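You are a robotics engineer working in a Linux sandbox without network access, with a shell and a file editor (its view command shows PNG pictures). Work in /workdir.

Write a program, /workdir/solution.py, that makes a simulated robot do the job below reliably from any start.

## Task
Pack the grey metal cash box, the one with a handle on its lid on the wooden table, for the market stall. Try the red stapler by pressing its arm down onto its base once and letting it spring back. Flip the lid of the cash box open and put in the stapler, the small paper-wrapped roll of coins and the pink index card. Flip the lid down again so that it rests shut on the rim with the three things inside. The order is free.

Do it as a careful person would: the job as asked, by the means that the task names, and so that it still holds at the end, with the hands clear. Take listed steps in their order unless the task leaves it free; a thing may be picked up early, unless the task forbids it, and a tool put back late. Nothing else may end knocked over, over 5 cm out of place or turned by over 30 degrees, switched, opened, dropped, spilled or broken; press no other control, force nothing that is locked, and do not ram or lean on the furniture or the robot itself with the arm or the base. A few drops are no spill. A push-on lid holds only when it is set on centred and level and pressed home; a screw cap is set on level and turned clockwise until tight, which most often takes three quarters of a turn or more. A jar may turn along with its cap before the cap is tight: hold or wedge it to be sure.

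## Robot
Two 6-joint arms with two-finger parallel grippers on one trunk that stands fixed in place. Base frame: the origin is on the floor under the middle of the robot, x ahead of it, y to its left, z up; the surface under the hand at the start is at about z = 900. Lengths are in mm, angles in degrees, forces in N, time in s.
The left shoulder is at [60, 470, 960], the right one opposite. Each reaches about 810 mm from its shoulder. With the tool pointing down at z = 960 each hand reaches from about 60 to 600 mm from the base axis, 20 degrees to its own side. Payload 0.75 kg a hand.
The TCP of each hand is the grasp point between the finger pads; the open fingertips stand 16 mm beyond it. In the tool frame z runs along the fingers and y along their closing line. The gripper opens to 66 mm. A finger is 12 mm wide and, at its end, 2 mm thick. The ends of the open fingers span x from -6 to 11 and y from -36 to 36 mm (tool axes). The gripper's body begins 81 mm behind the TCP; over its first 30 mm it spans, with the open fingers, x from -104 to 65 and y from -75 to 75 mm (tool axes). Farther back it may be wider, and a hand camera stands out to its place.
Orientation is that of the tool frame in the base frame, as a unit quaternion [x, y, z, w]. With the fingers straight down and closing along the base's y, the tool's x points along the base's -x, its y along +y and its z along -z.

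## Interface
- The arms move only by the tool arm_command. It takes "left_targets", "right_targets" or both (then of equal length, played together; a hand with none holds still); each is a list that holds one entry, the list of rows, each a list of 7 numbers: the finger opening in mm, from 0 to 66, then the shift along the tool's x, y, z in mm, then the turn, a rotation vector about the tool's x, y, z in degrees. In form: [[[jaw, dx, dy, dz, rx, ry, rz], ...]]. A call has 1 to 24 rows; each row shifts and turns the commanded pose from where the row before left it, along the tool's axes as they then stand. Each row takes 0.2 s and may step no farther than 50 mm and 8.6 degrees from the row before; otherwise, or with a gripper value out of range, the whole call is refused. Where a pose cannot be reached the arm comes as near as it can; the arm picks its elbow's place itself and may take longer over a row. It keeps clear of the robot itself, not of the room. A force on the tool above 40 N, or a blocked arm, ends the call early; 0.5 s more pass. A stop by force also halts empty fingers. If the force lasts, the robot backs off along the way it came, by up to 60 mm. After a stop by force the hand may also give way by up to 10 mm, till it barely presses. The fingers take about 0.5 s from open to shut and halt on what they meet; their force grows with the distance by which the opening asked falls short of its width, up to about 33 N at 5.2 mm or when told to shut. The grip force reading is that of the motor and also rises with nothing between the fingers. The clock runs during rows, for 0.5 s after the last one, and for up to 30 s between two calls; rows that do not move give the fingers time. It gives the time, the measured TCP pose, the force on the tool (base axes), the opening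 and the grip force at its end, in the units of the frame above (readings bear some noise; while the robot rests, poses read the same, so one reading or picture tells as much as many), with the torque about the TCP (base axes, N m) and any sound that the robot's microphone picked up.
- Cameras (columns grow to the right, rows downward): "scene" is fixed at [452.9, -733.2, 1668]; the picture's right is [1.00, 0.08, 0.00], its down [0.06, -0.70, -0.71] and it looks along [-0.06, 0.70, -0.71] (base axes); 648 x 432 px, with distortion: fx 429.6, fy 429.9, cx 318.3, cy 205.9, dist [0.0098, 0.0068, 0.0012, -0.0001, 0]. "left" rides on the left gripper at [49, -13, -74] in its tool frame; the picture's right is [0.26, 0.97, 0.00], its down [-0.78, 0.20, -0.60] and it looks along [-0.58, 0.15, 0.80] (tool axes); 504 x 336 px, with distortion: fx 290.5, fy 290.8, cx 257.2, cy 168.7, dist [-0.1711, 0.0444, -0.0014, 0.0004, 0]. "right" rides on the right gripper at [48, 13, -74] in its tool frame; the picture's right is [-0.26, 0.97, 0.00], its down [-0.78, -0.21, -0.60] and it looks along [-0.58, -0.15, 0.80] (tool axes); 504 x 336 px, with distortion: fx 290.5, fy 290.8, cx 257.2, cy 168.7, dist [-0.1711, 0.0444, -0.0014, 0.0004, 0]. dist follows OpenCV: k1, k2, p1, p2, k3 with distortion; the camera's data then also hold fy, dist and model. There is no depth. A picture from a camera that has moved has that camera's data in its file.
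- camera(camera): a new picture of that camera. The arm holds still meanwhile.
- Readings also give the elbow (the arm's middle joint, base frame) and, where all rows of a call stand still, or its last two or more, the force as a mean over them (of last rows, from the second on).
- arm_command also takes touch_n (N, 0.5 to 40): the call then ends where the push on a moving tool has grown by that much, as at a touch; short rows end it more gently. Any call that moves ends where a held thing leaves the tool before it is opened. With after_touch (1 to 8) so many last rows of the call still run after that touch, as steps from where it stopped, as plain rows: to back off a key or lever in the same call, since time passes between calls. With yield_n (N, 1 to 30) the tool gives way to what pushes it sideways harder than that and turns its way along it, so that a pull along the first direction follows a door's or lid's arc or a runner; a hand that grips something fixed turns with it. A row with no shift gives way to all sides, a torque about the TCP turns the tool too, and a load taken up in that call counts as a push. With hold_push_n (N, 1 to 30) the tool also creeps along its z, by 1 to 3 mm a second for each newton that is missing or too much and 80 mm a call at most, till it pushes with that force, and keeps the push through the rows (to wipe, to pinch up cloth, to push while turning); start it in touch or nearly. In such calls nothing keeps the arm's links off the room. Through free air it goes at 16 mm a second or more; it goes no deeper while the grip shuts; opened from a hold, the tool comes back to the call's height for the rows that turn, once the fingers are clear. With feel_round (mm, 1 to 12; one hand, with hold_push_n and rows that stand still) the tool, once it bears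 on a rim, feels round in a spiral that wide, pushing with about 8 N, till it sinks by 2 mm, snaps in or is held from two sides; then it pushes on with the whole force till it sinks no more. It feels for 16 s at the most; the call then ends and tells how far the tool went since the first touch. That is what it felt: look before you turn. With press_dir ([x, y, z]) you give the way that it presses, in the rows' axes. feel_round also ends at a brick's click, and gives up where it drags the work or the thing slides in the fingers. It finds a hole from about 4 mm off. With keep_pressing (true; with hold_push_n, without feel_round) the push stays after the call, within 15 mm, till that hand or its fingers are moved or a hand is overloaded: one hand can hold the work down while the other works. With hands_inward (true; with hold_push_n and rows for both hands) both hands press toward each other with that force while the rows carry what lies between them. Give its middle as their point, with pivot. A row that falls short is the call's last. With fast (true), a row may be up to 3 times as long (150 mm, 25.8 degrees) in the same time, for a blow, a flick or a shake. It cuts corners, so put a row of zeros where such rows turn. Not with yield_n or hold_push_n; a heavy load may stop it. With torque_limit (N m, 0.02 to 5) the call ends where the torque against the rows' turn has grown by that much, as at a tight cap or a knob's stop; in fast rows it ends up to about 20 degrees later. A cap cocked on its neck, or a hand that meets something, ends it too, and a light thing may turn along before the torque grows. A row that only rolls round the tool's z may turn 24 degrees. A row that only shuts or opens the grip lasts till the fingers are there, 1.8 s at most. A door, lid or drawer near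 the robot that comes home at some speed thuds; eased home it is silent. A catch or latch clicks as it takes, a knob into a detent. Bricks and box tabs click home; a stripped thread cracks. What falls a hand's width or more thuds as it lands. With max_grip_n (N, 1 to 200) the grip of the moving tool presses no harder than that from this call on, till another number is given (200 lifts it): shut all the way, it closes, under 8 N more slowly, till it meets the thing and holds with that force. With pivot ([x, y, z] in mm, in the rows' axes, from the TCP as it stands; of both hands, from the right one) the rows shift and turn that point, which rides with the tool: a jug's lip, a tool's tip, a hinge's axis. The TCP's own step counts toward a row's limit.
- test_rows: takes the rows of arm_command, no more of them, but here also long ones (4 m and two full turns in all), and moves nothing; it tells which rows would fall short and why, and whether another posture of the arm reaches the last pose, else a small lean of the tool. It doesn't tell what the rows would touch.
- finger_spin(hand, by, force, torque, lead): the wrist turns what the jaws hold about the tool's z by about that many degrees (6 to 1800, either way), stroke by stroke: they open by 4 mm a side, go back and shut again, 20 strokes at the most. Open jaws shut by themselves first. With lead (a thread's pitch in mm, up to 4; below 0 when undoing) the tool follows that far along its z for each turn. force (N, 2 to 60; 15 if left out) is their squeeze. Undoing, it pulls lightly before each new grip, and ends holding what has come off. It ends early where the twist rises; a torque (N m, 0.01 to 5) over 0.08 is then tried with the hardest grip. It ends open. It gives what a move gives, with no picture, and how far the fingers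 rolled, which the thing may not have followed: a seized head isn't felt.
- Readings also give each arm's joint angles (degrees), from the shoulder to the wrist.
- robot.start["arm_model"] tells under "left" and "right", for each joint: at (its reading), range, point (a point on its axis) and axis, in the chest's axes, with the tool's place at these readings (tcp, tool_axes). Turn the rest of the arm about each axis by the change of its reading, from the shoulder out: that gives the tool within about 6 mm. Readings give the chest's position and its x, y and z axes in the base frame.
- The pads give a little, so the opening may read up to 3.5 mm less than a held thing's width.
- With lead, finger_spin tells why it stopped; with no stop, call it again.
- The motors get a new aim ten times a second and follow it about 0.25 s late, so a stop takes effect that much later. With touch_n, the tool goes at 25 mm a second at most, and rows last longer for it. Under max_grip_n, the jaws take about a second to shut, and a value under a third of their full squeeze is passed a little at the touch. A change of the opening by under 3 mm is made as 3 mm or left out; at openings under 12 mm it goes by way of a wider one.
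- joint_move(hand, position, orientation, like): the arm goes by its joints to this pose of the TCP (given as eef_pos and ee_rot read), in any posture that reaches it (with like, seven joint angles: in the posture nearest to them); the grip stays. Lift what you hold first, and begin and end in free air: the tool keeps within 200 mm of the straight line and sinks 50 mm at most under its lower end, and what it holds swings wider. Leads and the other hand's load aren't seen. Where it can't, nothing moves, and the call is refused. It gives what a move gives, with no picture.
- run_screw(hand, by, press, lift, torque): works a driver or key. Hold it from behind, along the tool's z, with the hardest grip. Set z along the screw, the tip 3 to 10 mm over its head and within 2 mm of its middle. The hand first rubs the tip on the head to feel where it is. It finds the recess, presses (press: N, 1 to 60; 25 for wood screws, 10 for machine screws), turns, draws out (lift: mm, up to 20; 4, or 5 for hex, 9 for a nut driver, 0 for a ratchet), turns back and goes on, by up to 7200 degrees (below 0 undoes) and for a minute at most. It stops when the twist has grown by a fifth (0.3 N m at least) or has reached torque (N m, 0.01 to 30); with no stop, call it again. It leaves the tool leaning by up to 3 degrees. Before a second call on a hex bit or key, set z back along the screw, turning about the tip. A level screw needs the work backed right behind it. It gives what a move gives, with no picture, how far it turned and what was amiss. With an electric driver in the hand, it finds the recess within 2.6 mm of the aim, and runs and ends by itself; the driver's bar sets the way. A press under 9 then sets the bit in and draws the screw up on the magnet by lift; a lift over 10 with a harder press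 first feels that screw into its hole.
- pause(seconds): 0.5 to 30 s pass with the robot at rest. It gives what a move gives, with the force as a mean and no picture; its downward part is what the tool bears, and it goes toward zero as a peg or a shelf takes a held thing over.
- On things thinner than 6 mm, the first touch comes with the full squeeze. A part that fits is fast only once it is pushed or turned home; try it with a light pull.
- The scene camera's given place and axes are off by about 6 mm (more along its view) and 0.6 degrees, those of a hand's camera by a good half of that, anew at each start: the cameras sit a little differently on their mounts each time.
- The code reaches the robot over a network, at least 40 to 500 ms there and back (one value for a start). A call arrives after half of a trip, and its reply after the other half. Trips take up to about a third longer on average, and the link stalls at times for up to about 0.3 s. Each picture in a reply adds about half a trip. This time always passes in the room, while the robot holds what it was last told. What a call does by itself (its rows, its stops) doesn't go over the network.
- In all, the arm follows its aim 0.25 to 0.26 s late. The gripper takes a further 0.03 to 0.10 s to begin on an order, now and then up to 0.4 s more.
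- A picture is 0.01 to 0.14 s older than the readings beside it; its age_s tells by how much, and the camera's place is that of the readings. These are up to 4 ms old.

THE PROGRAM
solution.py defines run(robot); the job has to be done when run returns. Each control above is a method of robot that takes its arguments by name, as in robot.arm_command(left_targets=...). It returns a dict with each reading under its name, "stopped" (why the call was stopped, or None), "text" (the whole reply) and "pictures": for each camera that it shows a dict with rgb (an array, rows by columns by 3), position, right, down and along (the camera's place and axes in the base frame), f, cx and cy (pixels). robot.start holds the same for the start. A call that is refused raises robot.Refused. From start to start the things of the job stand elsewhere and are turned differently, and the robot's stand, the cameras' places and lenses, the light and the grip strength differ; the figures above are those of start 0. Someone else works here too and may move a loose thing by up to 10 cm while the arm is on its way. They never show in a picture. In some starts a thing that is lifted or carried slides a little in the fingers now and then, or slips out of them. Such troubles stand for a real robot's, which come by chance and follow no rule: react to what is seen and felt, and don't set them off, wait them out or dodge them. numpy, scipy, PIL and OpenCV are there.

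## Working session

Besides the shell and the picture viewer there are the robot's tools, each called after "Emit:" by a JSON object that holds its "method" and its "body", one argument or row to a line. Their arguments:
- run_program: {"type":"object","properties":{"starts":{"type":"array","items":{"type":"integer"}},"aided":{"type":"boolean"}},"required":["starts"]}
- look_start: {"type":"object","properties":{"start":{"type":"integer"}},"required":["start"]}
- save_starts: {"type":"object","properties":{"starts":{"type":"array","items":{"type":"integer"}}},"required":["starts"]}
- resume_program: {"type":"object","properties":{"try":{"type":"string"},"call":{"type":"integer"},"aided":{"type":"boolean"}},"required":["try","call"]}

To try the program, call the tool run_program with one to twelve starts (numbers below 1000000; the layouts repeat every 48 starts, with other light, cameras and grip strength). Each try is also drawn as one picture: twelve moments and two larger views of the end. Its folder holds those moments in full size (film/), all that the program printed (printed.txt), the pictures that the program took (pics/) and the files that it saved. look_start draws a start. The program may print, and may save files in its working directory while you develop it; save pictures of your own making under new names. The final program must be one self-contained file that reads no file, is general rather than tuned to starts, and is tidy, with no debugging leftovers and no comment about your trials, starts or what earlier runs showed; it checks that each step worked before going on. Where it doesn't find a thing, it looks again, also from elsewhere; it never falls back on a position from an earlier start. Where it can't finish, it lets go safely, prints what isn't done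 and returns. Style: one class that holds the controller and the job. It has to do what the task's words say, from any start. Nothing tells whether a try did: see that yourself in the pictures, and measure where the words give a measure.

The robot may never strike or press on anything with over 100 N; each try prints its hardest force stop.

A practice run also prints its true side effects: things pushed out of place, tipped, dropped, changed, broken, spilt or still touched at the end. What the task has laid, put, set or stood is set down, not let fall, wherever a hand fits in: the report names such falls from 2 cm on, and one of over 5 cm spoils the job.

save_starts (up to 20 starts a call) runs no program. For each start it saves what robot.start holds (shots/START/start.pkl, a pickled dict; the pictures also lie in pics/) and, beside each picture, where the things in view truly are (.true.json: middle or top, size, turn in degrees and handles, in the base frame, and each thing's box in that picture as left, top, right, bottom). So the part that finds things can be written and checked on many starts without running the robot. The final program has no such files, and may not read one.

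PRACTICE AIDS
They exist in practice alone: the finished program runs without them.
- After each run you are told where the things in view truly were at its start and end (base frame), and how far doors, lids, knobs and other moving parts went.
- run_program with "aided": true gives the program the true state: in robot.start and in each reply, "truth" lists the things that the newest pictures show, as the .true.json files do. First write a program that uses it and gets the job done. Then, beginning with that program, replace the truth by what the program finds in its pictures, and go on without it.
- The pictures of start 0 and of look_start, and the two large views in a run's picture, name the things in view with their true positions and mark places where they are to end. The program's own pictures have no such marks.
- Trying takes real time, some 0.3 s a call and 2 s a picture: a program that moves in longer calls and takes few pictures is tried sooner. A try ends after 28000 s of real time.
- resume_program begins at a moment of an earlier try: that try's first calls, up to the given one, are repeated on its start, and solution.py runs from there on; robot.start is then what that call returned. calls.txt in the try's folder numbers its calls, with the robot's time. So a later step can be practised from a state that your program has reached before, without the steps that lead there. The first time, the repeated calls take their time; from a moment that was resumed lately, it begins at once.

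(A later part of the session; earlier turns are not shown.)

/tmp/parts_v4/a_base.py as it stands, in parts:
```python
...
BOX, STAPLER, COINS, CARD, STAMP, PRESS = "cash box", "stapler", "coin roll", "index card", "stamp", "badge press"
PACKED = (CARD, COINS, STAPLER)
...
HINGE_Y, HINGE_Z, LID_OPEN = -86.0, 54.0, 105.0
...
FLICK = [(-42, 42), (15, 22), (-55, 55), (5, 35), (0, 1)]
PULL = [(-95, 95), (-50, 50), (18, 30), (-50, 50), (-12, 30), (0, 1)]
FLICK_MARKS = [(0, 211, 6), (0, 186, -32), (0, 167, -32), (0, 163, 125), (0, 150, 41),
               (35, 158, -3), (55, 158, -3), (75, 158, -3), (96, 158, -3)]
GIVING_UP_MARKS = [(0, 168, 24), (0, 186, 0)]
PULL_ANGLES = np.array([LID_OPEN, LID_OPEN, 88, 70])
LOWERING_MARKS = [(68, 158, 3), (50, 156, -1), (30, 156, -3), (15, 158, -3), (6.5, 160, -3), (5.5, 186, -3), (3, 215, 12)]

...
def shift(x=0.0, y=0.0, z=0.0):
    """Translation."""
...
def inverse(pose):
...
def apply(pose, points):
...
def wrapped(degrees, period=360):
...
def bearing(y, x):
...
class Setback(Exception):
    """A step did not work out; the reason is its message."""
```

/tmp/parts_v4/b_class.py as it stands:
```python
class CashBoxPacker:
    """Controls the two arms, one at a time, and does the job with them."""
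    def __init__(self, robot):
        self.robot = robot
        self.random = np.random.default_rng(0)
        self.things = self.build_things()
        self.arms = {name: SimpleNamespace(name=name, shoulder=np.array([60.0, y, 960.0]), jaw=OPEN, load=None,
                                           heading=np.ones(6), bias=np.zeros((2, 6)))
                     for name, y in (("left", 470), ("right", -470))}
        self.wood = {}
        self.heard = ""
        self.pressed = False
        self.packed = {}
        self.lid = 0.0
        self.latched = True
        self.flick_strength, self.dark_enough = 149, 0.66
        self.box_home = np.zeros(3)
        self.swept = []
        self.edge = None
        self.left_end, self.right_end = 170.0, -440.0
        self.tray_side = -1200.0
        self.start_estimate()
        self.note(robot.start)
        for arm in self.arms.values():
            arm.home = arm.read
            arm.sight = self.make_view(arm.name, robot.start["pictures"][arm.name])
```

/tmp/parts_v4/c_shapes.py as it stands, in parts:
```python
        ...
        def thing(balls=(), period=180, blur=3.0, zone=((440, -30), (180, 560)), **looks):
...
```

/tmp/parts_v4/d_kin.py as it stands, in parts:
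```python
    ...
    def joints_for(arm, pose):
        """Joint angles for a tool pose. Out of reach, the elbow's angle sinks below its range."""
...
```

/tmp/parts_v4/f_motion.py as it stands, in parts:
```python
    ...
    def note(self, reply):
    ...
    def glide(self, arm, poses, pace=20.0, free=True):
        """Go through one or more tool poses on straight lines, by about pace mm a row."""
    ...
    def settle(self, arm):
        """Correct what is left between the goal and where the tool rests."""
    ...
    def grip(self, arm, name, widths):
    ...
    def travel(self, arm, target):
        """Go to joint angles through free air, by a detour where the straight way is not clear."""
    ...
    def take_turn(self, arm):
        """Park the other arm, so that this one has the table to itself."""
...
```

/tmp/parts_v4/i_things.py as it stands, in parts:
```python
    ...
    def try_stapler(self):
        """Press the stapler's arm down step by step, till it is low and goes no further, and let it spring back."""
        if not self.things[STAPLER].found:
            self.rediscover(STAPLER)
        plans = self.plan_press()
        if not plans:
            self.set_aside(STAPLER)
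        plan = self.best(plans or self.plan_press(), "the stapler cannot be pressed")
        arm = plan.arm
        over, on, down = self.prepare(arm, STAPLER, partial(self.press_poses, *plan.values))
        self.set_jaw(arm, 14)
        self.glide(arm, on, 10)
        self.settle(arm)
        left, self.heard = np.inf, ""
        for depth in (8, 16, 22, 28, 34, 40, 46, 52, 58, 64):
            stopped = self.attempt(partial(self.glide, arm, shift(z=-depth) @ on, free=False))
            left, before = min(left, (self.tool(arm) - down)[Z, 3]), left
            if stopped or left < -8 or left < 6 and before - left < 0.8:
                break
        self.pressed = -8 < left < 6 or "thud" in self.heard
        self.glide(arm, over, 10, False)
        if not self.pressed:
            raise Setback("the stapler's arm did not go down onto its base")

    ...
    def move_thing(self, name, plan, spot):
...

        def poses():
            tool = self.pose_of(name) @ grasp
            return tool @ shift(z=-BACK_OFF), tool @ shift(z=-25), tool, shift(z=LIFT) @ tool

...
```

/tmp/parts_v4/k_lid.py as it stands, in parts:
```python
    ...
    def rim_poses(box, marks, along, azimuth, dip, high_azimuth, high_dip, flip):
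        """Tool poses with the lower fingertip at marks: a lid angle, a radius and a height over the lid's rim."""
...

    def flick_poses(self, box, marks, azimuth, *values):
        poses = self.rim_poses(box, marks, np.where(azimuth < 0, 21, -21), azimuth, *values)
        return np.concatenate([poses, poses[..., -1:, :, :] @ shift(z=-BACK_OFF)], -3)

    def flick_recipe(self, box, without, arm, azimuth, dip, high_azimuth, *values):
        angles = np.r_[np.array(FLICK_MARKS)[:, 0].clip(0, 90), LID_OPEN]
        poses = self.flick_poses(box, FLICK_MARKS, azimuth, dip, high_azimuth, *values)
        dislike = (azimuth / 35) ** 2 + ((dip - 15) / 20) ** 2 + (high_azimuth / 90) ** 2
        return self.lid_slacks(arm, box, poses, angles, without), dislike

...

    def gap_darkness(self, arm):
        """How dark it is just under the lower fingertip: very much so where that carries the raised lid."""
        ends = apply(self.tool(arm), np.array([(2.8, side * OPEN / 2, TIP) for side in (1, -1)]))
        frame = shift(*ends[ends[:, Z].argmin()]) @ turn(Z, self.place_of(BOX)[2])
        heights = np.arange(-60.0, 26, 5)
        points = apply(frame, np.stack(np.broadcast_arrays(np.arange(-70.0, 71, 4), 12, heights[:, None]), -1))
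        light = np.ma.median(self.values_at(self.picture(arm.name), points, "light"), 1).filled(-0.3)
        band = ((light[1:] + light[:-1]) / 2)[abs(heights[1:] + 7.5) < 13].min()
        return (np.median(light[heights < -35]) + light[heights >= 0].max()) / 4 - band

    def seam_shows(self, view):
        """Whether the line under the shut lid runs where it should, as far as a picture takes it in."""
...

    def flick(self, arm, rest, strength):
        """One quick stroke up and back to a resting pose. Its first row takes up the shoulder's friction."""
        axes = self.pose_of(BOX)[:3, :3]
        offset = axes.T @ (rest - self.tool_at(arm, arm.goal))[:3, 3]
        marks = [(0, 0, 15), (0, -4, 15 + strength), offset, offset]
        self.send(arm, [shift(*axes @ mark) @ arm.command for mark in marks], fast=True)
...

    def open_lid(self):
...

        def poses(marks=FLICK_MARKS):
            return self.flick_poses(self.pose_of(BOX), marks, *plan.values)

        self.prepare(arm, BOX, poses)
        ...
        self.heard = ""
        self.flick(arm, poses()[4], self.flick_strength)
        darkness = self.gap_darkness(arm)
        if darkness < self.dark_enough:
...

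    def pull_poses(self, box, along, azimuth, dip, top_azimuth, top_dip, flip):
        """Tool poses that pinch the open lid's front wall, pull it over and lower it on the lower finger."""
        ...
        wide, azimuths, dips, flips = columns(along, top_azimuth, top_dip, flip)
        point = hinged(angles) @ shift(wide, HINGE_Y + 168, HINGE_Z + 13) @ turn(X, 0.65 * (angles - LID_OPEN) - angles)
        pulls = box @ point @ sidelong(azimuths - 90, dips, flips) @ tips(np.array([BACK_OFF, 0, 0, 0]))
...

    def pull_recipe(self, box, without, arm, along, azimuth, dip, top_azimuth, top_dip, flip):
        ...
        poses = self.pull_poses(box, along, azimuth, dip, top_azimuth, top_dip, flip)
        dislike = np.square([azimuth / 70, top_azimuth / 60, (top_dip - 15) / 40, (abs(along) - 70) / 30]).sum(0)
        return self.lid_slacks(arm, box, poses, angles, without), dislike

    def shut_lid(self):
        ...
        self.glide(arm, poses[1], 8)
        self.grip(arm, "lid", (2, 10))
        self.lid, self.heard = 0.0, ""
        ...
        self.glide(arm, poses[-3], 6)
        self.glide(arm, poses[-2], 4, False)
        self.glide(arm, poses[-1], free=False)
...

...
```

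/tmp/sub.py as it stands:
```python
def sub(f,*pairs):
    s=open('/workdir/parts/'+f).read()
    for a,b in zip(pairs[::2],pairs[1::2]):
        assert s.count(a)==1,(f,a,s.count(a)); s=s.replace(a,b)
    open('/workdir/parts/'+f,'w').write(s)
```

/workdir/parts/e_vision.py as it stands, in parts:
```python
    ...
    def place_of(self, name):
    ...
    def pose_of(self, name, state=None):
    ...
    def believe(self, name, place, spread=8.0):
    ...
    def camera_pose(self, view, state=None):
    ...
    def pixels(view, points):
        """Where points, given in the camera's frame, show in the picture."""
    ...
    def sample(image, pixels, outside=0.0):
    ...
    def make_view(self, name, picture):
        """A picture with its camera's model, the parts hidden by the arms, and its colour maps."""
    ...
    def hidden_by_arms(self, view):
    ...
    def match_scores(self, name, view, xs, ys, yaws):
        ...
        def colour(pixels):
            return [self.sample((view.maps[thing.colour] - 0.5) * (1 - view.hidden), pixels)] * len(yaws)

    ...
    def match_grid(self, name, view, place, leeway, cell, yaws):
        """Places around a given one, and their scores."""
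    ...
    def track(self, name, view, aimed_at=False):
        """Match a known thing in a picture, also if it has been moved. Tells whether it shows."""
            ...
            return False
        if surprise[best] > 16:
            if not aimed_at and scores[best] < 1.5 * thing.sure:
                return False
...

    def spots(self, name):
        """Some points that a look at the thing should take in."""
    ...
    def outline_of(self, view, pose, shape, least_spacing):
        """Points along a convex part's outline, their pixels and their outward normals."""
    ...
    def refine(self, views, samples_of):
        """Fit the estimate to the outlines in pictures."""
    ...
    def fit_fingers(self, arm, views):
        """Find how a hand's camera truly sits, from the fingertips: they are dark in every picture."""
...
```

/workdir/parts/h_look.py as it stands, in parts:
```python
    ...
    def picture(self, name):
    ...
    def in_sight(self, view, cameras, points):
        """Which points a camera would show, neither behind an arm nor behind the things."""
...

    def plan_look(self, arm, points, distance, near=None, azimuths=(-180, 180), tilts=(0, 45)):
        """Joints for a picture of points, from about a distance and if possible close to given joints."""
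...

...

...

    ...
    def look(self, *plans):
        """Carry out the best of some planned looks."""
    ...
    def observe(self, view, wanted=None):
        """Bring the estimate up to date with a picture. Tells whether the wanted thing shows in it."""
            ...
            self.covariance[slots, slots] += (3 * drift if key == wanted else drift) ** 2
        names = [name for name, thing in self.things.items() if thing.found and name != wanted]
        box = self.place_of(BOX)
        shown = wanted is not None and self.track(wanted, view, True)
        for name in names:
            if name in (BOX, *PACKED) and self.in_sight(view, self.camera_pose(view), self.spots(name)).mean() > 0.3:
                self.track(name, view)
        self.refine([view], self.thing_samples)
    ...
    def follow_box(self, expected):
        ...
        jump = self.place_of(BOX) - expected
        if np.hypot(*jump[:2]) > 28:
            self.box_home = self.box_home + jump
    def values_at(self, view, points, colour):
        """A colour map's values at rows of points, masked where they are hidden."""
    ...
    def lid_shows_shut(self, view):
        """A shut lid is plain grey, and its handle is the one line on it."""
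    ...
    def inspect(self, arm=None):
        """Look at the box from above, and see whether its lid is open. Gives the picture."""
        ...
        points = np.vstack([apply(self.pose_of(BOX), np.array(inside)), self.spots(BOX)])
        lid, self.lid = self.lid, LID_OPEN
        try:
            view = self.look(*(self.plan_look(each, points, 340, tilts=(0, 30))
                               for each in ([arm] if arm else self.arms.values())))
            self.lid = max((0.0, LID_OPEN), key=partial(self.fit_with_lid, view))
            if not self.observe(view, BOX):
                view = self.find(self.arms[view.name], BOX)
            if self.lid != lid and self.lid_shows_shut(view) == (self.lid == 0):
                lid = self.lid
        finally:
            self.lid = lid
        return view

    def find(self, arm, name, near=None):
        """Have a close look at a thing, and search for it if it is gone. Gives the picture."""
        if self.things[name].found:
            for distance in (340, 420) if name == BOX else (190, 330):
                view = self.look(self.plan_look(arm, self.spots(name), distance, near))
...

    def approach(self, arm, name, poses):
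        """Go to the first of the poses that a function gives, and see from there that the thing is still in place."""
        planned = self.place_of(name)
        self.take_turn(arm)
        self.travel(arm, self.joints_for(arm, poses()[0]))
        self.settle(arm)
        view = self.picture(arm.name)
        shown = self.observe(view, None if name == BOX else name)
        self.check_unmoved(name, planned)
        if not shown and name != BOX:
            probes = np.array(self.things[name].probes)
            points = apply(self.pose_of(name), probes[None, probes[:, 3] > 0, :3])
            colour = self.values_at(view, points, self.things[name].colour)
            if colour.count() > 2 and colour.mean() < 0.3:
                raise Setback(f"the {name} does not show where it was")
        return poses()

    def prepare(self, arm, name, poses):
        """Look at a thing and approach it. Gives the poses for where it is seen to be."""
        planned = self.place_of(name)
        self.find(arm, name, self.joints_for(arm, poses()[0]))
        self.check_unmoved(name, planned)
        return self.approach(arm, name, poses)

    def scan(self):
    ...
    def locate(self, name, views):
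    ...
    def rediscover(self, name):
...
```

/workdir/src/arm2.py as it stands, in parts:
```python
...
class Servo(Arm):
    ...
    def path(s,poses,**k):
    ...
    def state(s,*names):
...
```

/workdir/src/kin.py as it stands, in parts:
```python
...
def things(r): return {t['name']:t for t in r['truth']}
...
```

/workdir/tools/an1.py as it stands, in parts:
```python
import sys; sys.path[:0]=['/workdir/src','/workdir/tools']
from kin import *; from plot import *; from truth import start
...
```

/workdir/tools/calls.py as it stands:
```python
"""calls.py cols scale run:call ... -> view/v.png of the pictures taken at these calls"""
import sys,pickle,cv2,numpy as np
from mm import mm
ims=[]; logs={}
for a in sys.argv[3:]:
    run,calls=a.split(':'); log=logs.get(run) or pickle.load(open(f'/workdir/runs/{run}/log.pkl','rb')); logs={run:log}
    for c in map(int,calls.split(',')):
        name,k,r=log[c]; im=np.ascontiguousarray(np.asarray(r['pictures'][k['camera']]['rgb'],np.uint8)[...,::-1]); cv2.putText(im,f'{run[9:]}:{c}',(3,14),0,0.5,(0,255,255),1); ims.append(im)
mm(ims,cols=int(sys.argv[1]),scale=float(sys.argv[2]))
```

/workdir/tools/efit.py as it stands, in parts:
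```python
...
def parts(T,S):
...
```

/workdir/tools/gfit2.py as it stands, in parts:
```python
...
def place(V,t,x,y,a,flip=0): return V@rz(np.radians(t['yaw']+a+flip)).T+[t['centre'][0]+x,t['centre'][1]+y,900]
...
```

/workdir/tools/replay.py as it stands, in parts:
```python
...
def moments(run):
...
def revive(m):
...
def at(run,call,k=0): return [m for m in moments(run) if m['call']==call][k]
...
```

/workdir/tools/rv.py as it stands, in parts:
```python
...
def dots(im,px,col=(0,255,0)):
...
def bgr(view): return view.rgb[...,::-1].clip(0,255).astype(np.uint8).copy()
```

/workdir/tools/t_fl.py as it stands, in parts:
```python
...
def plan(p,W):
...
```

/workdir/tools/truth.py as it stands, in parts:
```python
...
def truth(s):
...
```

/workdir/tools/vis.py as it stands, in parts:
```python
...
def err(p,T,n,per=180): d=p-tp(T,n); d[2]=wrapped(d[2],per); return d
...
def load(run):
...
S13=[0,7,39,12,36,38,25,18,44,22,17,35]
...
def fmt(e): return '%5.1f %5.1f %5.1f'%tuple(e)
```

View /workdir/view/v.png

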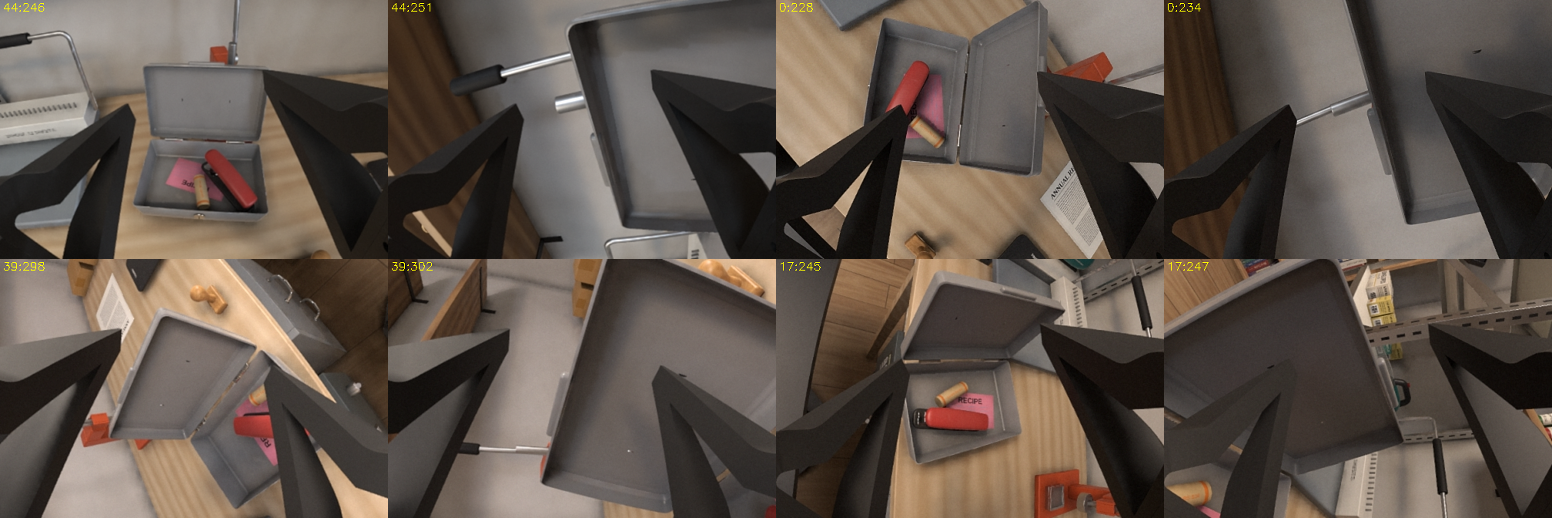

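```bash
cd /workdir; cat > /tmp/e.py <<'E'
import sys,re; sys.path.insert(0,'/workdir/tools')
from sub import sub
s=open('/workdir/parts/k_lid.py').read()
a=s.index('    def gap_darkness'); b=s.index('    def seam_shows'); s=s[:a]+s[b:]
a=s.index('        darkness = self.gap_darkness(arm)'); b=s.index('    def pull_poses')
s=s[:a]+'''        if "click" not in self.heard:
            self.lid = LID_OPEN
            self.glide(arm, poses()[5:-1], 14, False)
            self.glide(arm, poses()[-1], free=False)
            self.inspect(arm)
        if not self.lid:
            self.stroke = np.clip(self.stroke + (-18 if "click" in self.heard else 30), 70, 149)
            raise Setback("the lid fell shut again" if "click" in self.heard else "the lid did not come up")

'''+s[b:]
open('/workdir/parts/k_lid.py','w').write(s)
sub('k_lid.py','self.flick(arm, poses()[4], self.flick_strength)','self.flick(arm, poses()[4])',
'def flick(self, arm, rest, strength):','def flick(self, arm, rest):','15 + strength','15 + self.stroke',
'''        def poses(marks=FLICK_MARKS):
            return self.flick_poses(self.pose_of(BOX), marks, *plan.values)
''','''        def poses():
            return self.flick_poses(self.pose_of(BOX), *plan.values)
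''',
'''    def flick_poses(self, box, marks, azimuth, *values):
        poses = self.rim_poses(box, marks,''','''    def flick_poses(self, box, azimuth, *values):
        poses = self.rim_poses(box, FLICK_MARKS,''',
'self.flick_poses(box, FLICK_MARKS, azimuth, dip','self.flick_poses(box, azimuth, dip',
', (top_dip - 15) / 40, (abs(along) - 70) / 30]',', (top_dip - 15) / 40, (along + azimuth / 3) / 20]',
'self.grip(arm, "lid", (2, 10))','self.grip(arm, "lid", (2, 20))',
'self.glide(arm, poses[-2], 4, False)','self.glide(arm, poses[-2], 7, False)',
'shift(wide, HINGE_Y + 168, HINGE_Z + 13)','shift(wide, HINGE_Y + 172, HINGE_Z + 14)')
sub('a_base.py','GIVING_UP_MARKS = [(0, 168, 24), (0, 186, 0)]\n','','PULL = [(-95, 95),','PULL = [(-16, 16),',
'[(68, 158, 3), (50, 156, -1), (30, 156, -3), (15, 158, -3), (6.5, 160, -3), (5.5, 186, -3), (3, 215, 12)]',
'[(68, 160, 3), (50, 159, -1), (30, 160, -3), (15, 162, -3), (5.5, 164, -3), (4.5, 192, -3), (3, 218, 12)]')
sub('b_class.py','self.flick_strength, self.dark_enough = 149, 0.66','self.stroke = 119')
sub('h_look.py','if np.hypot(*jump[:2]) > 28:','if np.hypot(*jump[:2]) > 40:',
'''        lid, self.lid = self.lid, LID_OPEN
        try:
            view = self.look(*(self.plan_look(each, points, 340, tilts=(0, 30))
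                               for each in ([arm] if arm else self.arms.values())))
            self.lid = max((0.0, LID_OPEN), key=partial(self.fit_with_lid, view))
            if not self.observe(view, BOX):
                view = self.find(self.arms[view.name], BOX)
            if self.lid != lid and self.lid_shows_shut(view) == (self.lid == 0):
                lid = self.lid
        finally:
            self.lid = lid
        return view
''','''        lid = self.lid
        try:
            for distance in (340, 420, 290):
                self.lid = LID_OPEN
                view = self.look(*(self.plan_look(each, points, distance, tilts=(0, 30))
                                   for each in ([arm] if arm else self.arms.values())))
                self.lid = max((0.0, LID_OPEN), key=partial(self.fit_with_lid, view))
                if (shown := self.observe(view, BOX)) and self.lid_shows_shut(view) == (self.lid == 0):
                    lid = self.lid
                    break
        finally:
            self.lid = lid
        if not shown:
            self.rediscover(BOX)
            raise Setback("the cash box was not where it had been")
        return view
''')
sub('i_things.py','''            if stopped or left < -8 or left < 6 and before - left < 0.8:
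                break
        self.pressed = -8 < left < 6 or "thud" in self.heard
''','''            self.pressed = "thud" in self.heard or -8 < left < 8 and (before - left < 0.8 or bool(stopped))
            if self.pressed or stopped or left < -8:
                break
''')
E
python3 /tmp/e.py; cd tools; cat > b_thing.py <<'E'
"""tracking benchmark for the wanted things: unmoved and moved priors"""
from replay import *
def cases(runs):
    for run in runs:
        for m in moments(run):
            n=m['wanted']
            if n not in PACKED or m['name']=='scene': continue
            T=m['truth']; p,v=revive(m); e=err(p.place_of(n),T,n)
            if abs(e).max()>12:
                p.state[p.slots[n]]=tp(T,n)+err(p.place_of(BOX),T,BOX)*[1,1,0]
            if n==STAPLER and abs(err(p.place_of(n),T,n,360)[2])>90: continue
            yield run,m,p,v,n,p.in_sight(v,p.camera_pose(v),p.spots(n)).mean()
def verdict(p,v,n):
    planned=p.place_of(n)
    try: p.check_in_place(v,n)
    except Setback as e: return 'M' if 'moved' in str(e) else 'N'
    return '.'
if __name__=='__main__':
  rng=np.random.default_rng(1); R=[]
  for run,m,p,v,n,share in cases(sys.argv[1:]):
    st,cov=p.state.copy(),p.covariance.copy(); true=p.place_of(n); row=[]; vs=''
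    for k in range(4):
        p.state,p.covariance=st.copy(),cov.copy(); a=rng.uniform(0,6.28); d=[0,rng.uniform(25,45),rng.uniform(45,70),rng.uniform(70,100)][k]
        p.state[p.slots[n]]+=[d*np.cos(a),d*np.sin(a),rng.uniform(-8,8)*min(d/40,1)]
        vs+=verdict(p,v,n); e=p.place_of(n)-true; e[2]=wrapped(e[2],180); row+=[np.hypot(*e[:2])+abs(e[2])*.7]
    R.append((n,share>.5,vs[0]!='.',vs[1:].count('.')))
    if vs[0]!='.' or '.' in vs[1:] or row[0]>8: print(run[4:],m['call'],n,'share %.2f'%share,vs,np.array(row))
  for n in PACKED:
    for f in (0,1):
        r=[x for x in R if x[0]==n and x[1]==f]; print(n,'full' if f else 'part',len(r),'false',sum(x[2] for x in r),'missed',sum(x[3] for x in r))
E
cat > /tmp/e.py <<'E'
import sys,re; sys.path.insert(0,'/workdir/tools')
from sub import sub
sub('h_look.py','''    def approach(self, arm, name, poses):
        """Go to the first of the poses that a function gives, and see from there that the thing is still in place."""
        planned = self.place_of(name)
        self.take_turn(arm)
        self.travel(arm, self.joints_for(arm, poses()[0]))
        self.settle(arm)
        view = self.picture(arm.name)
''','''    def check_in_place(self, view, name):
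        """See that a thing has stayed where it was, in a picture that may take in only a part of it."""
        planned = self.place_of(name)
''','''                raise Setback(f"the {name} does not show where it was")
        return poses()
''','''                raise Setback(f"the {name} does not show where it was")
''','''        """Look at a thing and approach it. Gives the poses for where it is seen to be."""
''','''        """Look at a thing, go to the first of the poses that a function gives, and look again. Gives the poses."""
''','''        return self.approach(arm, name, poses)
''','''        self.travel(arm, self.joints_for(arm, poses()[0]))
        self.settle(arm)
        self.check_in_place(self.picture(arm.name), name)
        return poses()
''')
E
python3 /tmp/e.py; grep -n "approach" ../parts/*; export OMP_NUM_THREADS=1; A=$(ls ../runs | grep 039 | head -6); B=$(ls ../runs | grep 039 | tail -6); (timeout 550 python3 b_thing.py $A > /tmp/a.txt &  timeout 550 python3 b_thing.py $B > /tmp/b.txt; wait); cat /tmp/a.txt /tmp/b.txt
```

```text
start12 48 stapler share 0.43 MMMM [127.2 126.4  66.5 124.4]
start12 65 stapler share 0.43 MMMM [127.  126.1 127.4 127.7]
start12 82 stapler share 0.43 MMMM [123.3 127.  126.8 128.5]
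start12 99 stapler share 0.43 MMMM [123.8 124.3   2.3 123.9]
start15 20 stapler share 1.00 ..MM [ 2.9 30.5  3.4  3.4]
start15 206 stapler share 1.00 ..MM [ 0.4 18.5  3.1  3.7]
start17 175 coin roll share 0.75 MMMM [84.9 84.8 84.3 84.1]
start22 236 stapler share 1.00 ..MM [ 0.3 16.7  3.   1.3]
start25 40 stapler share 1.00 .MMM [8.3 9.5 9.5 9.5]
start25 107 coin roll share 0.50 MMMM [59.6 64.6 59.4 58.3]
start25 351 stapler share 1.00 ..MM [ 0.4 14.4  2.1  2.4]
index card part 21 false 0 missed 0
index card full 32 false 0 missed 0
coin roll part 2 false 1 missed 0
coin roll full 26 false 1 missed 0
stapler part 6 false 4 missed 0
stapler full 44 false 0 missed 4
start3 22 stapler share 0.43 MMMM [114.3   2.8 115.5   2.8]
start3 40 stapler share 0.43 MMMM [115.  116.1 114.7 114.5]
start3 49 stapler share 0.43 MMMM [115.1 115.5   1.9 114.8]
start3 67 stapler share 0.43 MMMM [114.6 114.9 114.8 114.5]
start3 75 stapler share 0.43 MMMM [114.9 116.3   1.7 116.1]
start39 21 stapler share 0.43 MMMM [122.3   1.9 117.5   2. ]
start39 296 stapler share 1.00 ..MM [ 0.1 18.5  1.1  1.4]
start43 23 stapler share 0.43 MMMM [126.  123.8 124.5   7.8]
start43 37 stapler share 0.43 MMMM [127.  127.5 126.4 127.1]
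start43 52 stapler share 0.43 M... [124.9  32.4  61.6 100.9]
start43 66 stapler share 0.43 M..M [125.5  42.7  56.8 125.5]
start44 151 index card share 1.00 .MMM [10.   9.4 10.9 10.3]
start44 243 stapler share 0.93 ..MM [ 0.7 16.2  3.7  1.9]
index card part 8 false 0 missed 0
index card full 19 false 0 missed 0
coin roll part 1 false 0 missed 0
coin roll full 16 false 0 missed 0
stapler part 12 false 10 missed 5
stapler full 45 false 0 missed 2
```

```bash
cd /workdir/tools; cat > /tmp/e.py <<'E'
import sys,re; sys.path.insert(0,'/workdir/tools')
from sub import sub
sub('e_vision.py','''            return [self.sample((view.maps[thing.colour] - 0.5) * (1 - view.hidden), pixels)] * len(yaws)''',
'''            evidence = view.maps[thing.colour] - (0.5 if name == BOX else 0.2)
            return [self.sample(evidence * (1 - view.hidden), pixels)] * len(yaws)''',
'''        if surprise[best] > 16:
''','''        if surprise[best] > (10 if aimed_at else 16):
''')
sub('h_look.py','''        names = [name for name, thing in self.things.items() if thing.found and name != wanted]
        box = self.place_of(BOX)
        shown = wanted is not None and self.track(wanted, view, True)
        for name in names:
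            if name in (BOX, *PACKED) and self.in_sight(view, self.camera_pose(view), self.spots(name)).mean() > 0.3:
''','''        box = self.place_of(BOX)
        shown = wanted is not None and self.track(wanted, view, True)
        for name in (*PACKED, BOX):
            if name != wanted and self.things[name].found and self.share_in_sight(view, name) > 0.3:
''',
'''    def plan_look(''','''    def share_in_sight(self, view, name):
        return self.in_sight(view, self.camera_pose(view), self.spots(name)).mean()

    def plan_look(''',
'''        shown = self.observe(view, None if name == BOX else name)
''','''        shown = self.observe(view, name if name != BOX and self.share_in_sight(view, name) > 0.8 else None)
''',
'''            probes = np.array(self.things[name].probes)
            points = apply(self.pose_of(name), probes[None, probes[:, 3] > 0, :3])
            colour = self.values_at(view, points, self.things[name].colour)
            if colour.count() > 2 and colour.mean() < 0.3:
''','''            probes = np.array(self.things[name].probes)
            seen = self.in_sight(view, self.camera_pose(view), apply(self.pose_of(name), probes[:, :3]))
            share = np.average(seen, weights=probes[:, 3].clip(0))
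            score = self.match_grid(name, view, self.place_of(name), (9, 9), 1.5, np.arange(-6, 7, 3))[1].max()
            self.dbg = share, score
            if share > 0.15 and score < 0.5 * share:
''')
E
python3 /tmp/e.py; sed -i "s/        vs+=verdict(p,v,n); e=/        p.dbg=None; vs+=verdict(p,v,n); k or not p.dbg or print('  part',run[4:],m['call'],n,np.round(p.dbg,2).tolist()); e=/" b_thing.py; export OMP_NUM_THREADS=1; A=$(ls ../runs | grep 039 | head -6); B=$(ls ../runs | grep 039 | tail -6); (timeout 550 python3 b_thing.py $A > /tmp/a.txt &  timeout 550 python3 b_thing.py $B > /tmp/b.txt; wait); cat /tmp/a.txt /tmp/b.txt | grep -v "^  part"; grep -h "^  part" /tmp/a.txt /tmp/b.txt | awk '{print substr($4,1,1) $(NF-1) $NF}' | tr '\n' ' '; python3 calls.py 3 0.7 039_start17:175,182 039_start25:107,40 039_start44:151 039_start15:80
```

```text
start0 21 stapler share 0.43 .NN. [ 1.4 40.2 62.5 87.8]
start0 38 stapler share 0.57 .M.. [ 0.4  0.6 68.4 99.1]
start0 139 index card share 0.25 ..MM [ 0.2 46.2  0.3  0.3]
start12 48 stapler share 0.43 .... [ 0.2 33.2 58.5 74.4]
start12 65 stapler share 0.43 ...N [ 0.4 25.6 53.4 95.6]
start12 82 stapler share 0.43 .N.N [ 0.2 45.5 51.5 80.2]
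start12 99 stapler share 0.43 ...N [ 0.2 33.1 71.6 73.5]
start15 90 index card share 0.50 .MM. [ 0.5  0.5  0.5 95.6]
start15 125 index card share 0.50 ..NN [ 0.5 32.7 52.3 90.9]
start15 186 stapler share 0.64 .MM. [  0.5   0.8   0.7 101.1]
start15 206 stapler share 1.00 ..MM [ 0.4 18.5  3.1  3.7]
start17 22 stapler share 1.00 .MM. [ 0.3  0.3  0.2 88. ]
start17 120 index card share 0.25 .MM. [ 0.5  0.6  0.6 80.1]
start17 132 index card share 0.75 .MM. [  1.8   1.3   1.8 101.2]
start17 136 index card share 0.25 .MM. [ 0.2  0.3  0.2 94.7]
start17 213 coin roll share 0.88 .M.M [ 0.2  0.3 60.6  0.3]
start22 136 index card share 0.50 ..MM [ 1.4 27.5  1.4  1.4]
start22 218 stapler share 0.64 .MM. [ 1.1  1.2  1.2 97.9]
start22 236 stapler share 1.00 ..MM [ 0.3 16.6  3.   1.4]
start25 22 stapler share 0.43 .N.. [ 1.3 41.3 60.6 78.2]
start25 40 stapler share 1.00 .MMM [8.3 9.5 9.5 9.7]
start25 76 stapler share 0.57 ..MM [ 0.4 33.2  0.8  0.8]
start25 107 coin roll share 0.50 ..N. [ 0.1 46.  68.9 85.5]
start25 213 index card share 0.25 .MN. [ 2.8  2.2 54.9 88. ]
start25 215 index card share 0.75 .NM. [ 0.1 41.5  0.1 96.8]
start25 241 index card share 0.50 .MM. [ 0.5  0.5  0.5 75.3]
start25 305 coin roll share 0.75 .M.. [ 0.3  0.3 48.  83.7]
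start25 351 stapler share 1.00 ..MM [ 0.4 14.4  2.1  2. ]
index card part 21 false 0 missed 8
index card full 32 false 0 missed 2
coin roll part 2 false 0 missed 2
coin roll full 26 false 0 missed 3
stapler part 6 false 0 missed 11
stapler full 44 false 0 missed 9
start3 22 stapler share 0.43 .NN. [ 0.7 40.5 61.9 88.7]
start3 27 stapler share 1.00 .MM. [ 2.3  2.5  2.4 96.7]
start3 40 stapler share 0.43 ..NN [ 0.3 43.6 57.6 83.9]
start3 49 stapler share 0.43 ...N [ 0.4 28.6 72.6 90.7]
start3 75 stapler share 0.43 ..NN [  0.7  33.3  61.4 103.5]
start39 21 stapler share 0.43 .N.. [ 0.2 43.  48.2 75.7]
start39 36 stapler share 0.43 ..NN [ 0.3 36.9 61.5 90.6]
start39 194 index card share 0.50 .NM. [ 0.3 31.   0.4 87.3]
start43 23 stapler share 0.43 ..N. [ 1.1 38.  60.  89.9]
start43 37 stapler share 0.43 ..N. [ 0.5 34.9 69.8 92.8]
start43 52 stapler share 0.43 .... [  0.5  34.3  61.6 100.9]
start43 66 stapler share 0.43 .... [ 0.6 42.7 56.8 72.7]
start44 151 index card share 1.00 .MMM [10.2  9.4 10.4 10.4]
start9 23 stapler share 0.43 ..NN [ 0.6 37.3 61.3 75.7]
start9 215 index card share 0.75 ..NM [ 0.8 26.7 50.8  2.7]
start9 289 stapler share 1.00 .MM. [ 0.3  2.2  1.7 98.2]
index card part 8 false 0 missed 1
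index card full 19 false 0 missed 1
coin roll part 1 false 0 missed 0
coin roll full 16 false 0 missed 0
stapler part 12 false 0 missed 19
stapler full 45 false 0 missed 2
s[0.43,0.56] s[0.71,0.73] i[0.86,0.92] i[0.82,0.85] i[0.82,0.87] i[1.0,1.0] i[0.64,0.59] c[1.0,0.82] s[0.71,0.79] s[0.36,0.44] s[0.36,0.44] s[0.36,0.43] s[0.43,0.44] i[0.57,0.64] i[0.71,0.78] i[0.71,0.78] i[0.64,0.46] c[1.0,0.88] s[0.71,0.79] s[0.71,0.79] i[0.89,0.87] i[0.64,0.72] i[0.89,0.93] i[0.82,0.84] i[0.64,0.7] i[0.93,0.98] i[0.79,0.69] i[1.0,0.61] c[1.0,0.58] c[1.0,0.66] s[0.71,0.74] i[1.0,0.97] i[0.61,0.64] i[0.61,0.64] i[1.0,1.0] i[0.82,0.81] i[1.0,0.6] c[1.0,0.82] s[0.71,0.73] s[0.43,0.5] s[0.64,0.72] s[0.71,0.73] c[0.5,0.42] c[1.0,0.91] i[0.89,0.94] i[0.82,0.82] i[0.46,0.53] i[0.96,0.98] i[0.86,0.85] i[0.89,0.86] i[0.86,0.84] i[0.96,0.97] i[1.0,0.99] i[0.82,0.85] i[0.96,0.96] i[1.0,0.99] i[0.57,0.42] i[1.0,0.78] c[1.0,0.93] s[0.71,0.73] s[0.43,0.44] s[0.43,0.44] s[0.43,0.44] s[0.43,0.44] s[0.43,0.44] s[0.43,0.44] s[0.43,0.44] s[0.71,0.83] c[0.5,0.92] c[1.0,0.86] c[0.6,0.63] s[0.71,0.79] i[0.61,0.64] i[1.0,1.0] i[0.61,0.64] i[1.0,1.0] i[1.0,1.0] i[0.79,0.78] i[1.0,0.87] s[0.86,0.88] s[0.29,0.43] s[0.71,0.94] s[0.29,0.43] s[0.71,0.94] s[0.29,0.43] s[0.79,0.96] s[0.29,0.43] s[0.79,0.94] s[1.0,0.97] i[1.0,0.99] i[0.82,0.84] i[0.96,0.99] i[0.79,0.86] i[0.96,0.99] i[0.89,0.9] i[0.86,0.74] s[0.79,0.96] s[0.43,0.55] s[0.86,0.97] i[0.71,0.78] i[0.68,0.8] i[1.0,1.0] i[1.0,1.0] i[0.68,0.53] i[0.82,0.76] c[1.0,0.87] s[0.71,0.96] 
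```

View /workdir/view/v.png

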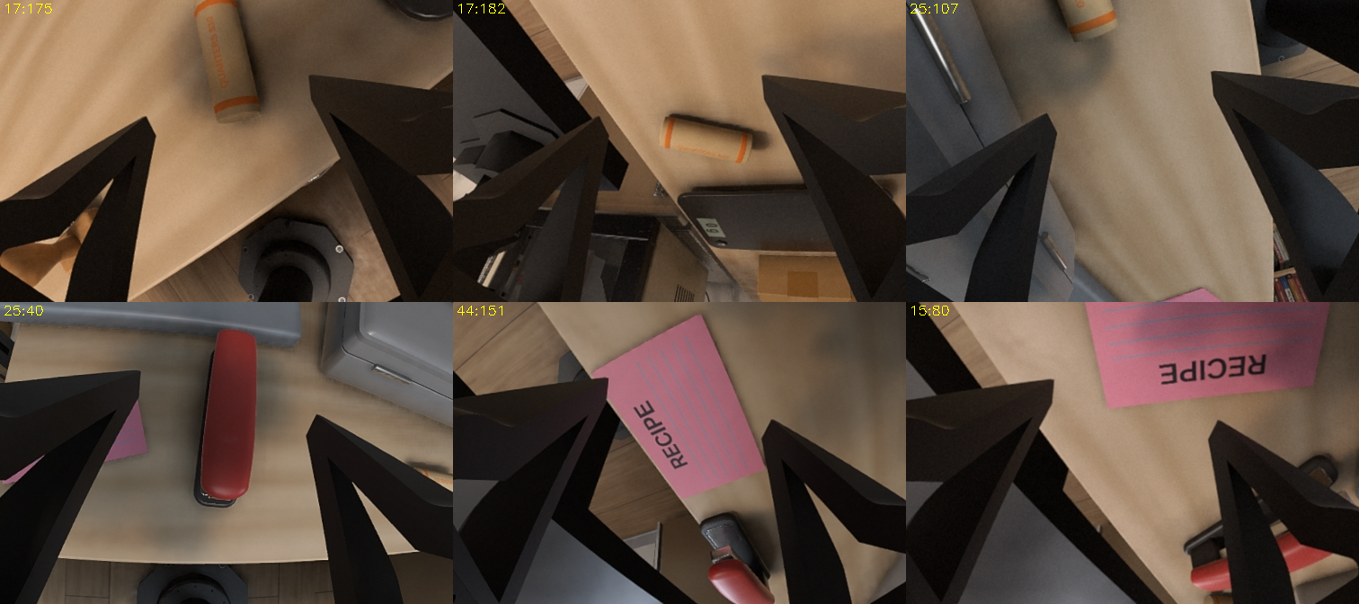

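```bash
cd /workdir/tools; cat > /tmp/e.py <<'E'
import sys,re; sys.path.insert(0,'/workdir/tools')
from sub import sub
sub('h_look.py','''            self.dbg = share, score
            if share > 0.15 and score < 0.5 * share:''','''            if share > 0.15 and score < 0.4 * share:''')
sub('i_things.py','''        self.settle(arm)
        left, self.heard''','''        self.settle(arm)
        self.check_in_place(self.picture(arm.name), STAPLER)
        left, self.heard''',
'''        self.settle(arm)
        self.glide(arm, there, 8)''','''        self.settle(arm)
        self.check_in_place(self.picture(arm.name), name)
        self.glide(arm, there, 8)''')
E
python3 /tmp/e.py; cat > surv.py <<'E'
"""survey views of all logged runs, aligned (cached as pictures + state)"""
from vis import *
import os
RUNS=[f'013_start{s}' for s in S13]+sorted(r for r in os.listdir('/workdir/runs') if r[:3]>='038')
def survey_views(run):
    log=pickle.load(open(f'/workdir/runs/{run}/log.pkl','rb')); p=CashBoxPacker(SimpleNamespace(start=log[0][2])); views=[]; old=run[:3]=='013'
    for name,k,r in log[1:]:
        if name=='camera': views.append(p.make_view(k['camera'],r['pictures'][k['camera']]))
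        else: p.note(r)
        if len(views)==6+old: break
    if old: del views[3]
    return p,views,truth(int(run[9:])%48)
def aligned(run):
    p,views,T=survey_views(run); f=f'/tmp/al_{run}.pkl'
    if os.path.exists(f):
        p.state,p.covariance=pickle.load(open(f,'rb'))
        for n in (CARD,STAPLER,COINS,BOX): p.things[n].found=True
        for v in views: v.hidden=p.hidden_by_arms(v)
        return p,views,T
    for a in p.arms.values(): p.fit_fingers(a,views)
    for n in (CARD,STAPLER,COINS,BOX): p.locate(n,views)
    p.refine(views,p.thing_samples); pickle.dump((p.state,p.covariance),open(f,'wb'))
    return p,views,T
if __name__=='__main__':
    for run in RUNS[int(sys.argv[1])::2]:
        p,views,T=aligned(run); print(run,fmt(err(p.place_of(STAPLER),T,STAPLER,360)))
E
export OMP_NUM_THREADS=1; (timeout 550 python3 surv.py 0 > /tmp/a.txt &  timeout 550 python3 surv.py 1 > /tmp/b.txt; wait); cat /tmp/a.txt /tmp/b.txt | awk '$4>5||$4<-5'; cat > /tmp/v.py <<'E'
import sys; sys.path.insert(0,'/workdir/tools')
from replay import *
ims=[]
for run,c in (('039_start12',16),('039_start44',151),('039_start15',80),('039_start25',40)):
    m=at(run,c); p,v=revive(m); p.observe(v,STAPLER); im=cv2.resize(bgr(v),None,fx=3,fy=3,interpolation=cv2.INTER_CUBIC); im=(255*(im/255.)**.6).astype(np.uint8)
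    pts=np.array([(x,y,z) for x in (-75,-50,0,50,75) for y in (-18,18) for z in (0,10)]+[(x,y,28) for x in (-72,-50) for y in (-13,13)],float)
    px=p.pixels(v,apply(inverse(p.camera_pose(v))@p.pose_of(STAPLER),pts))*3+1; dots(im,px); c=px.mean(0).astype(int); im=cv2.copyMakeBorder(im,300,300,300,300,0)
    ims.append(im[c[1]:c[1]+600,c[0]+100:c[0]+500])
cv2.imwrite('/workdir/view/v.png',np.hstack(ims))
E
python3 /tmp/v.py
```

```text
039_start36   3.9  -2.8 177.5
```

View /workdir/view/v.png

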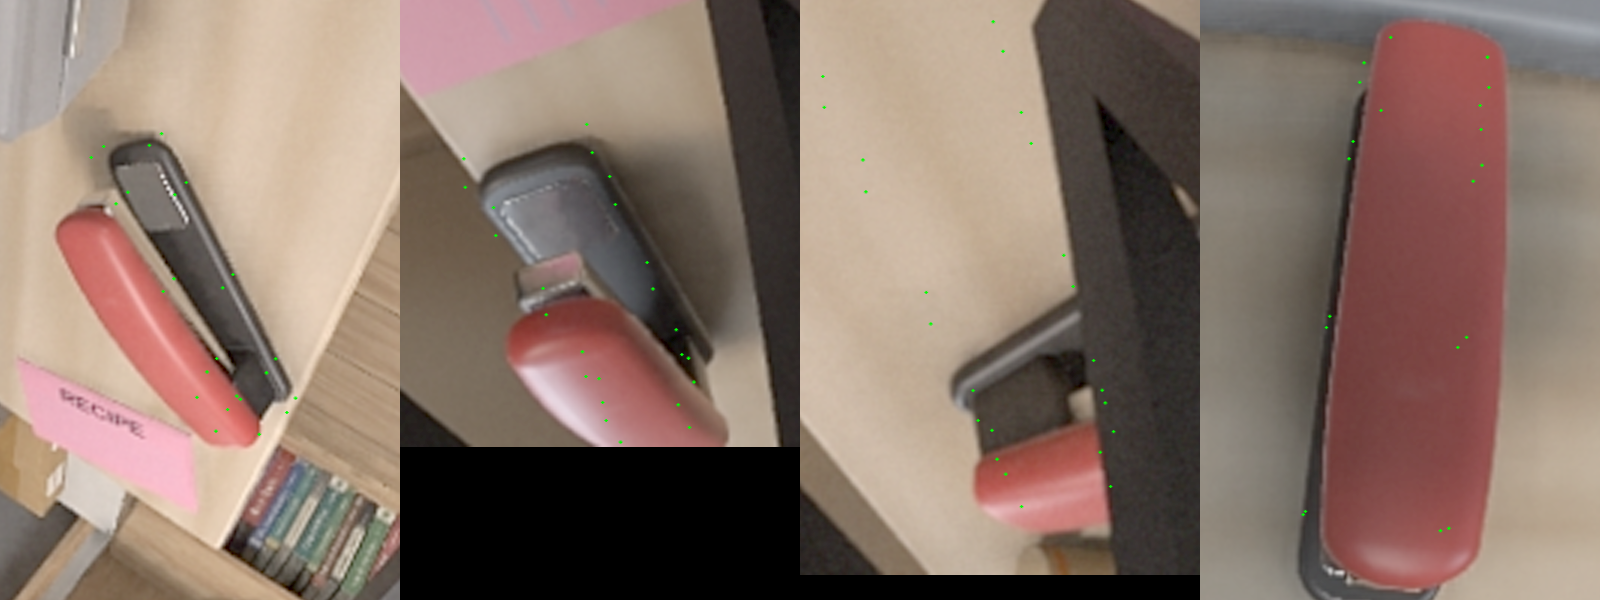

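```bash
cd /workdir/tools; cat > t_dir.py <<'E'
from surv import *
def iou(p,v):
    pose=inverse(p.camera_pose(v))@p.pose_of(STAPLER); o=p.outline_of(v,pose,p.things[STAPLER].parts[0],2)
    if o is None: return 0,0
    m=np.zeros(v.hidden.shape,np.float32); cv2.fillPoly(m,[np.round(o[1]*16).astype(np.int32)],1.0,shift=4)
    return (m*(v.maps['red']-.5)*(1-v.hidden)).sum()
for run in RUNS[int(sys.argv[1])::2]:
    p,views,T=aligned(run); wrong=abs(err(p.place_of(STAPLER),T,STAPLER,360)[2])>90
    st,cov=p.state.copy(),p.covariance.copy(); pl=p.place_of(STAPLER); A=[];B=[];C=[]
    cap=p.things[STAPLER].parts[0]; p0=p.things[STAPLER].probes
    for flip in ((180,0) if wrong else (0,180)):
        p.state,p.covariance=st.copy(),cov.copy()
        def joint(pr):
            p.things[STAPLER].probes=pr
            return sum(p.match_grid(STAPLER,v,pl+[0,0,flip],(12,12),1,np.arange(-3,4,1.5))[1] for v in views).max()
        A.append(joint(p0)); B.append(joint(np.c_[cap*[.98,.9,1],np.ones(len(cap))]))
        p.things[STAPLER].probes=p0
        p.believe(STAPLER,pl+[0,0,flip],5); p.refine(views,p.thing_samples); C.append(np.array([iou(p,v) for v in views]))
    print(run,'%.2f %.2f %.3f'%(A[0]-A[1],B[0]-B[1],((C[0]-C[1])/(abs(C[0])+abs(C[1])+50)).sum()))
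E
export OMP_NUM_THREADS=1; (timeout 550 python3 t_dir.py 0 > /tmp/a.txt &  timeout 550 python3 t_dir.py 1 > /tmp/b.txt; wait); paste /tmp/a.txt /tmp/b.txt
```

```text
013_start0 0.44 0.56 0.676	013_start7 0.78 0.95 2.112
013_start39 0.80 0.83 0.622	013_start12 0.69 0.43 1.432
013_start36 0.50 0.43 1.568	013_start38 1.87 1.31 2.330
013_start25 1.19 1.13 1.873	013_start18 0.19 0.44 0.310
013_start44 0.86 0.87 1.240	013_start22 0.29 0.58 0.377
013_start17 1.06 0.81 1.181	013_start35 0.86 0.72 1.035
038_start11 0.47 0.29 0.525	038_start15 0.36 0.42 0.634
038_start43 0.49 0.28 0.258	038_start7 0.22 0.61 0.556
039_start0 0.70 0.92 1.288	039_start12 0.43 0.57 1.901
039_start15 0.29 0.36 0.578	039_start17 0.57 0.54 0.528
039_start22 -0.06 -0.03 0.905	039_start25 0.31 0.77 0.621
039_start3 0.18 0.75 0.607	039_start36 1.33 0.85 1.334
039_start39 0.51 0.70 1.237	039_start43 0.48 0.26 1.004
039_start44 0.31 0.80 0.780	039_start9 0.55 0.14 0.906
```

```bash
cd /workdir/tools; cat > t_front.py <<'E'
from surv import *
def strip(p,v):
    box,cam=p.pose_of(BOX),p.camera_pose(v); eye=(inverse(box)@cam)[:3,3]; out=[]
    for side in (1,-1):
        d=eye-[0,side*86,54]; d[0]=0; el=bearing(d[2],d[1]*side); dist=np.linalg.norm(eye-[0,side*86,54]); d/=np.linalg.norm(d); up=np.array([0,-d[2],d[1]])*side
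        if el>92: continue
        pts=np.array([0,side*86,54])+np.arange(-125,126.)[None,:,None]*[1,0,0]+np.arange(20,-41.,-1)[:,None,None]*up
        px=p.pixels(v,apply(inverse(cam)@box,pts)); im=p.sample(v.rgb,px); hid=p.sample(v.hidden,px,1)>.1
        if hid.mean()<.6: out.append((side,el,dist,im,hid))
    return out
if __name__=='__main__':
    ims=[]
    for run in RUNS[16:28]:
        p,views,T=aligned(run)
        if abs(err(p.place_of(BOX),T,BOX,360)[2])>90: p.state[p.slots[BOX][2]]+=180
        for i,v in enumerate(views):
            for side,el,dist,im,hid in strip(p,v):
                im=(im[...,::-1]*1.5).clip(0,255).astype(np.uint8); im[hid]//=3; im=np.ascontiguousarray(im)
                cv2.putText(im,'%s.%d %s e%d d%d'%(run[9:],i,'F' if side>0 else 'B',el,dist),(2,58),0,0.35,(0,255,255),1); ims.append(im)
    while len(ims)%5: ims.append(0*ims[0])
    cv2.imwrite('/workdir/view/v.png',cv2.resize(np.vstack([np.hstack(ims[i:i+5]) for i in range(0,len(ims),5)]),None,fx=1.25,fy=1.25))
E
OMP_NUM_THREADS=1 python3 t_front.py
```

```text
(no output)
```

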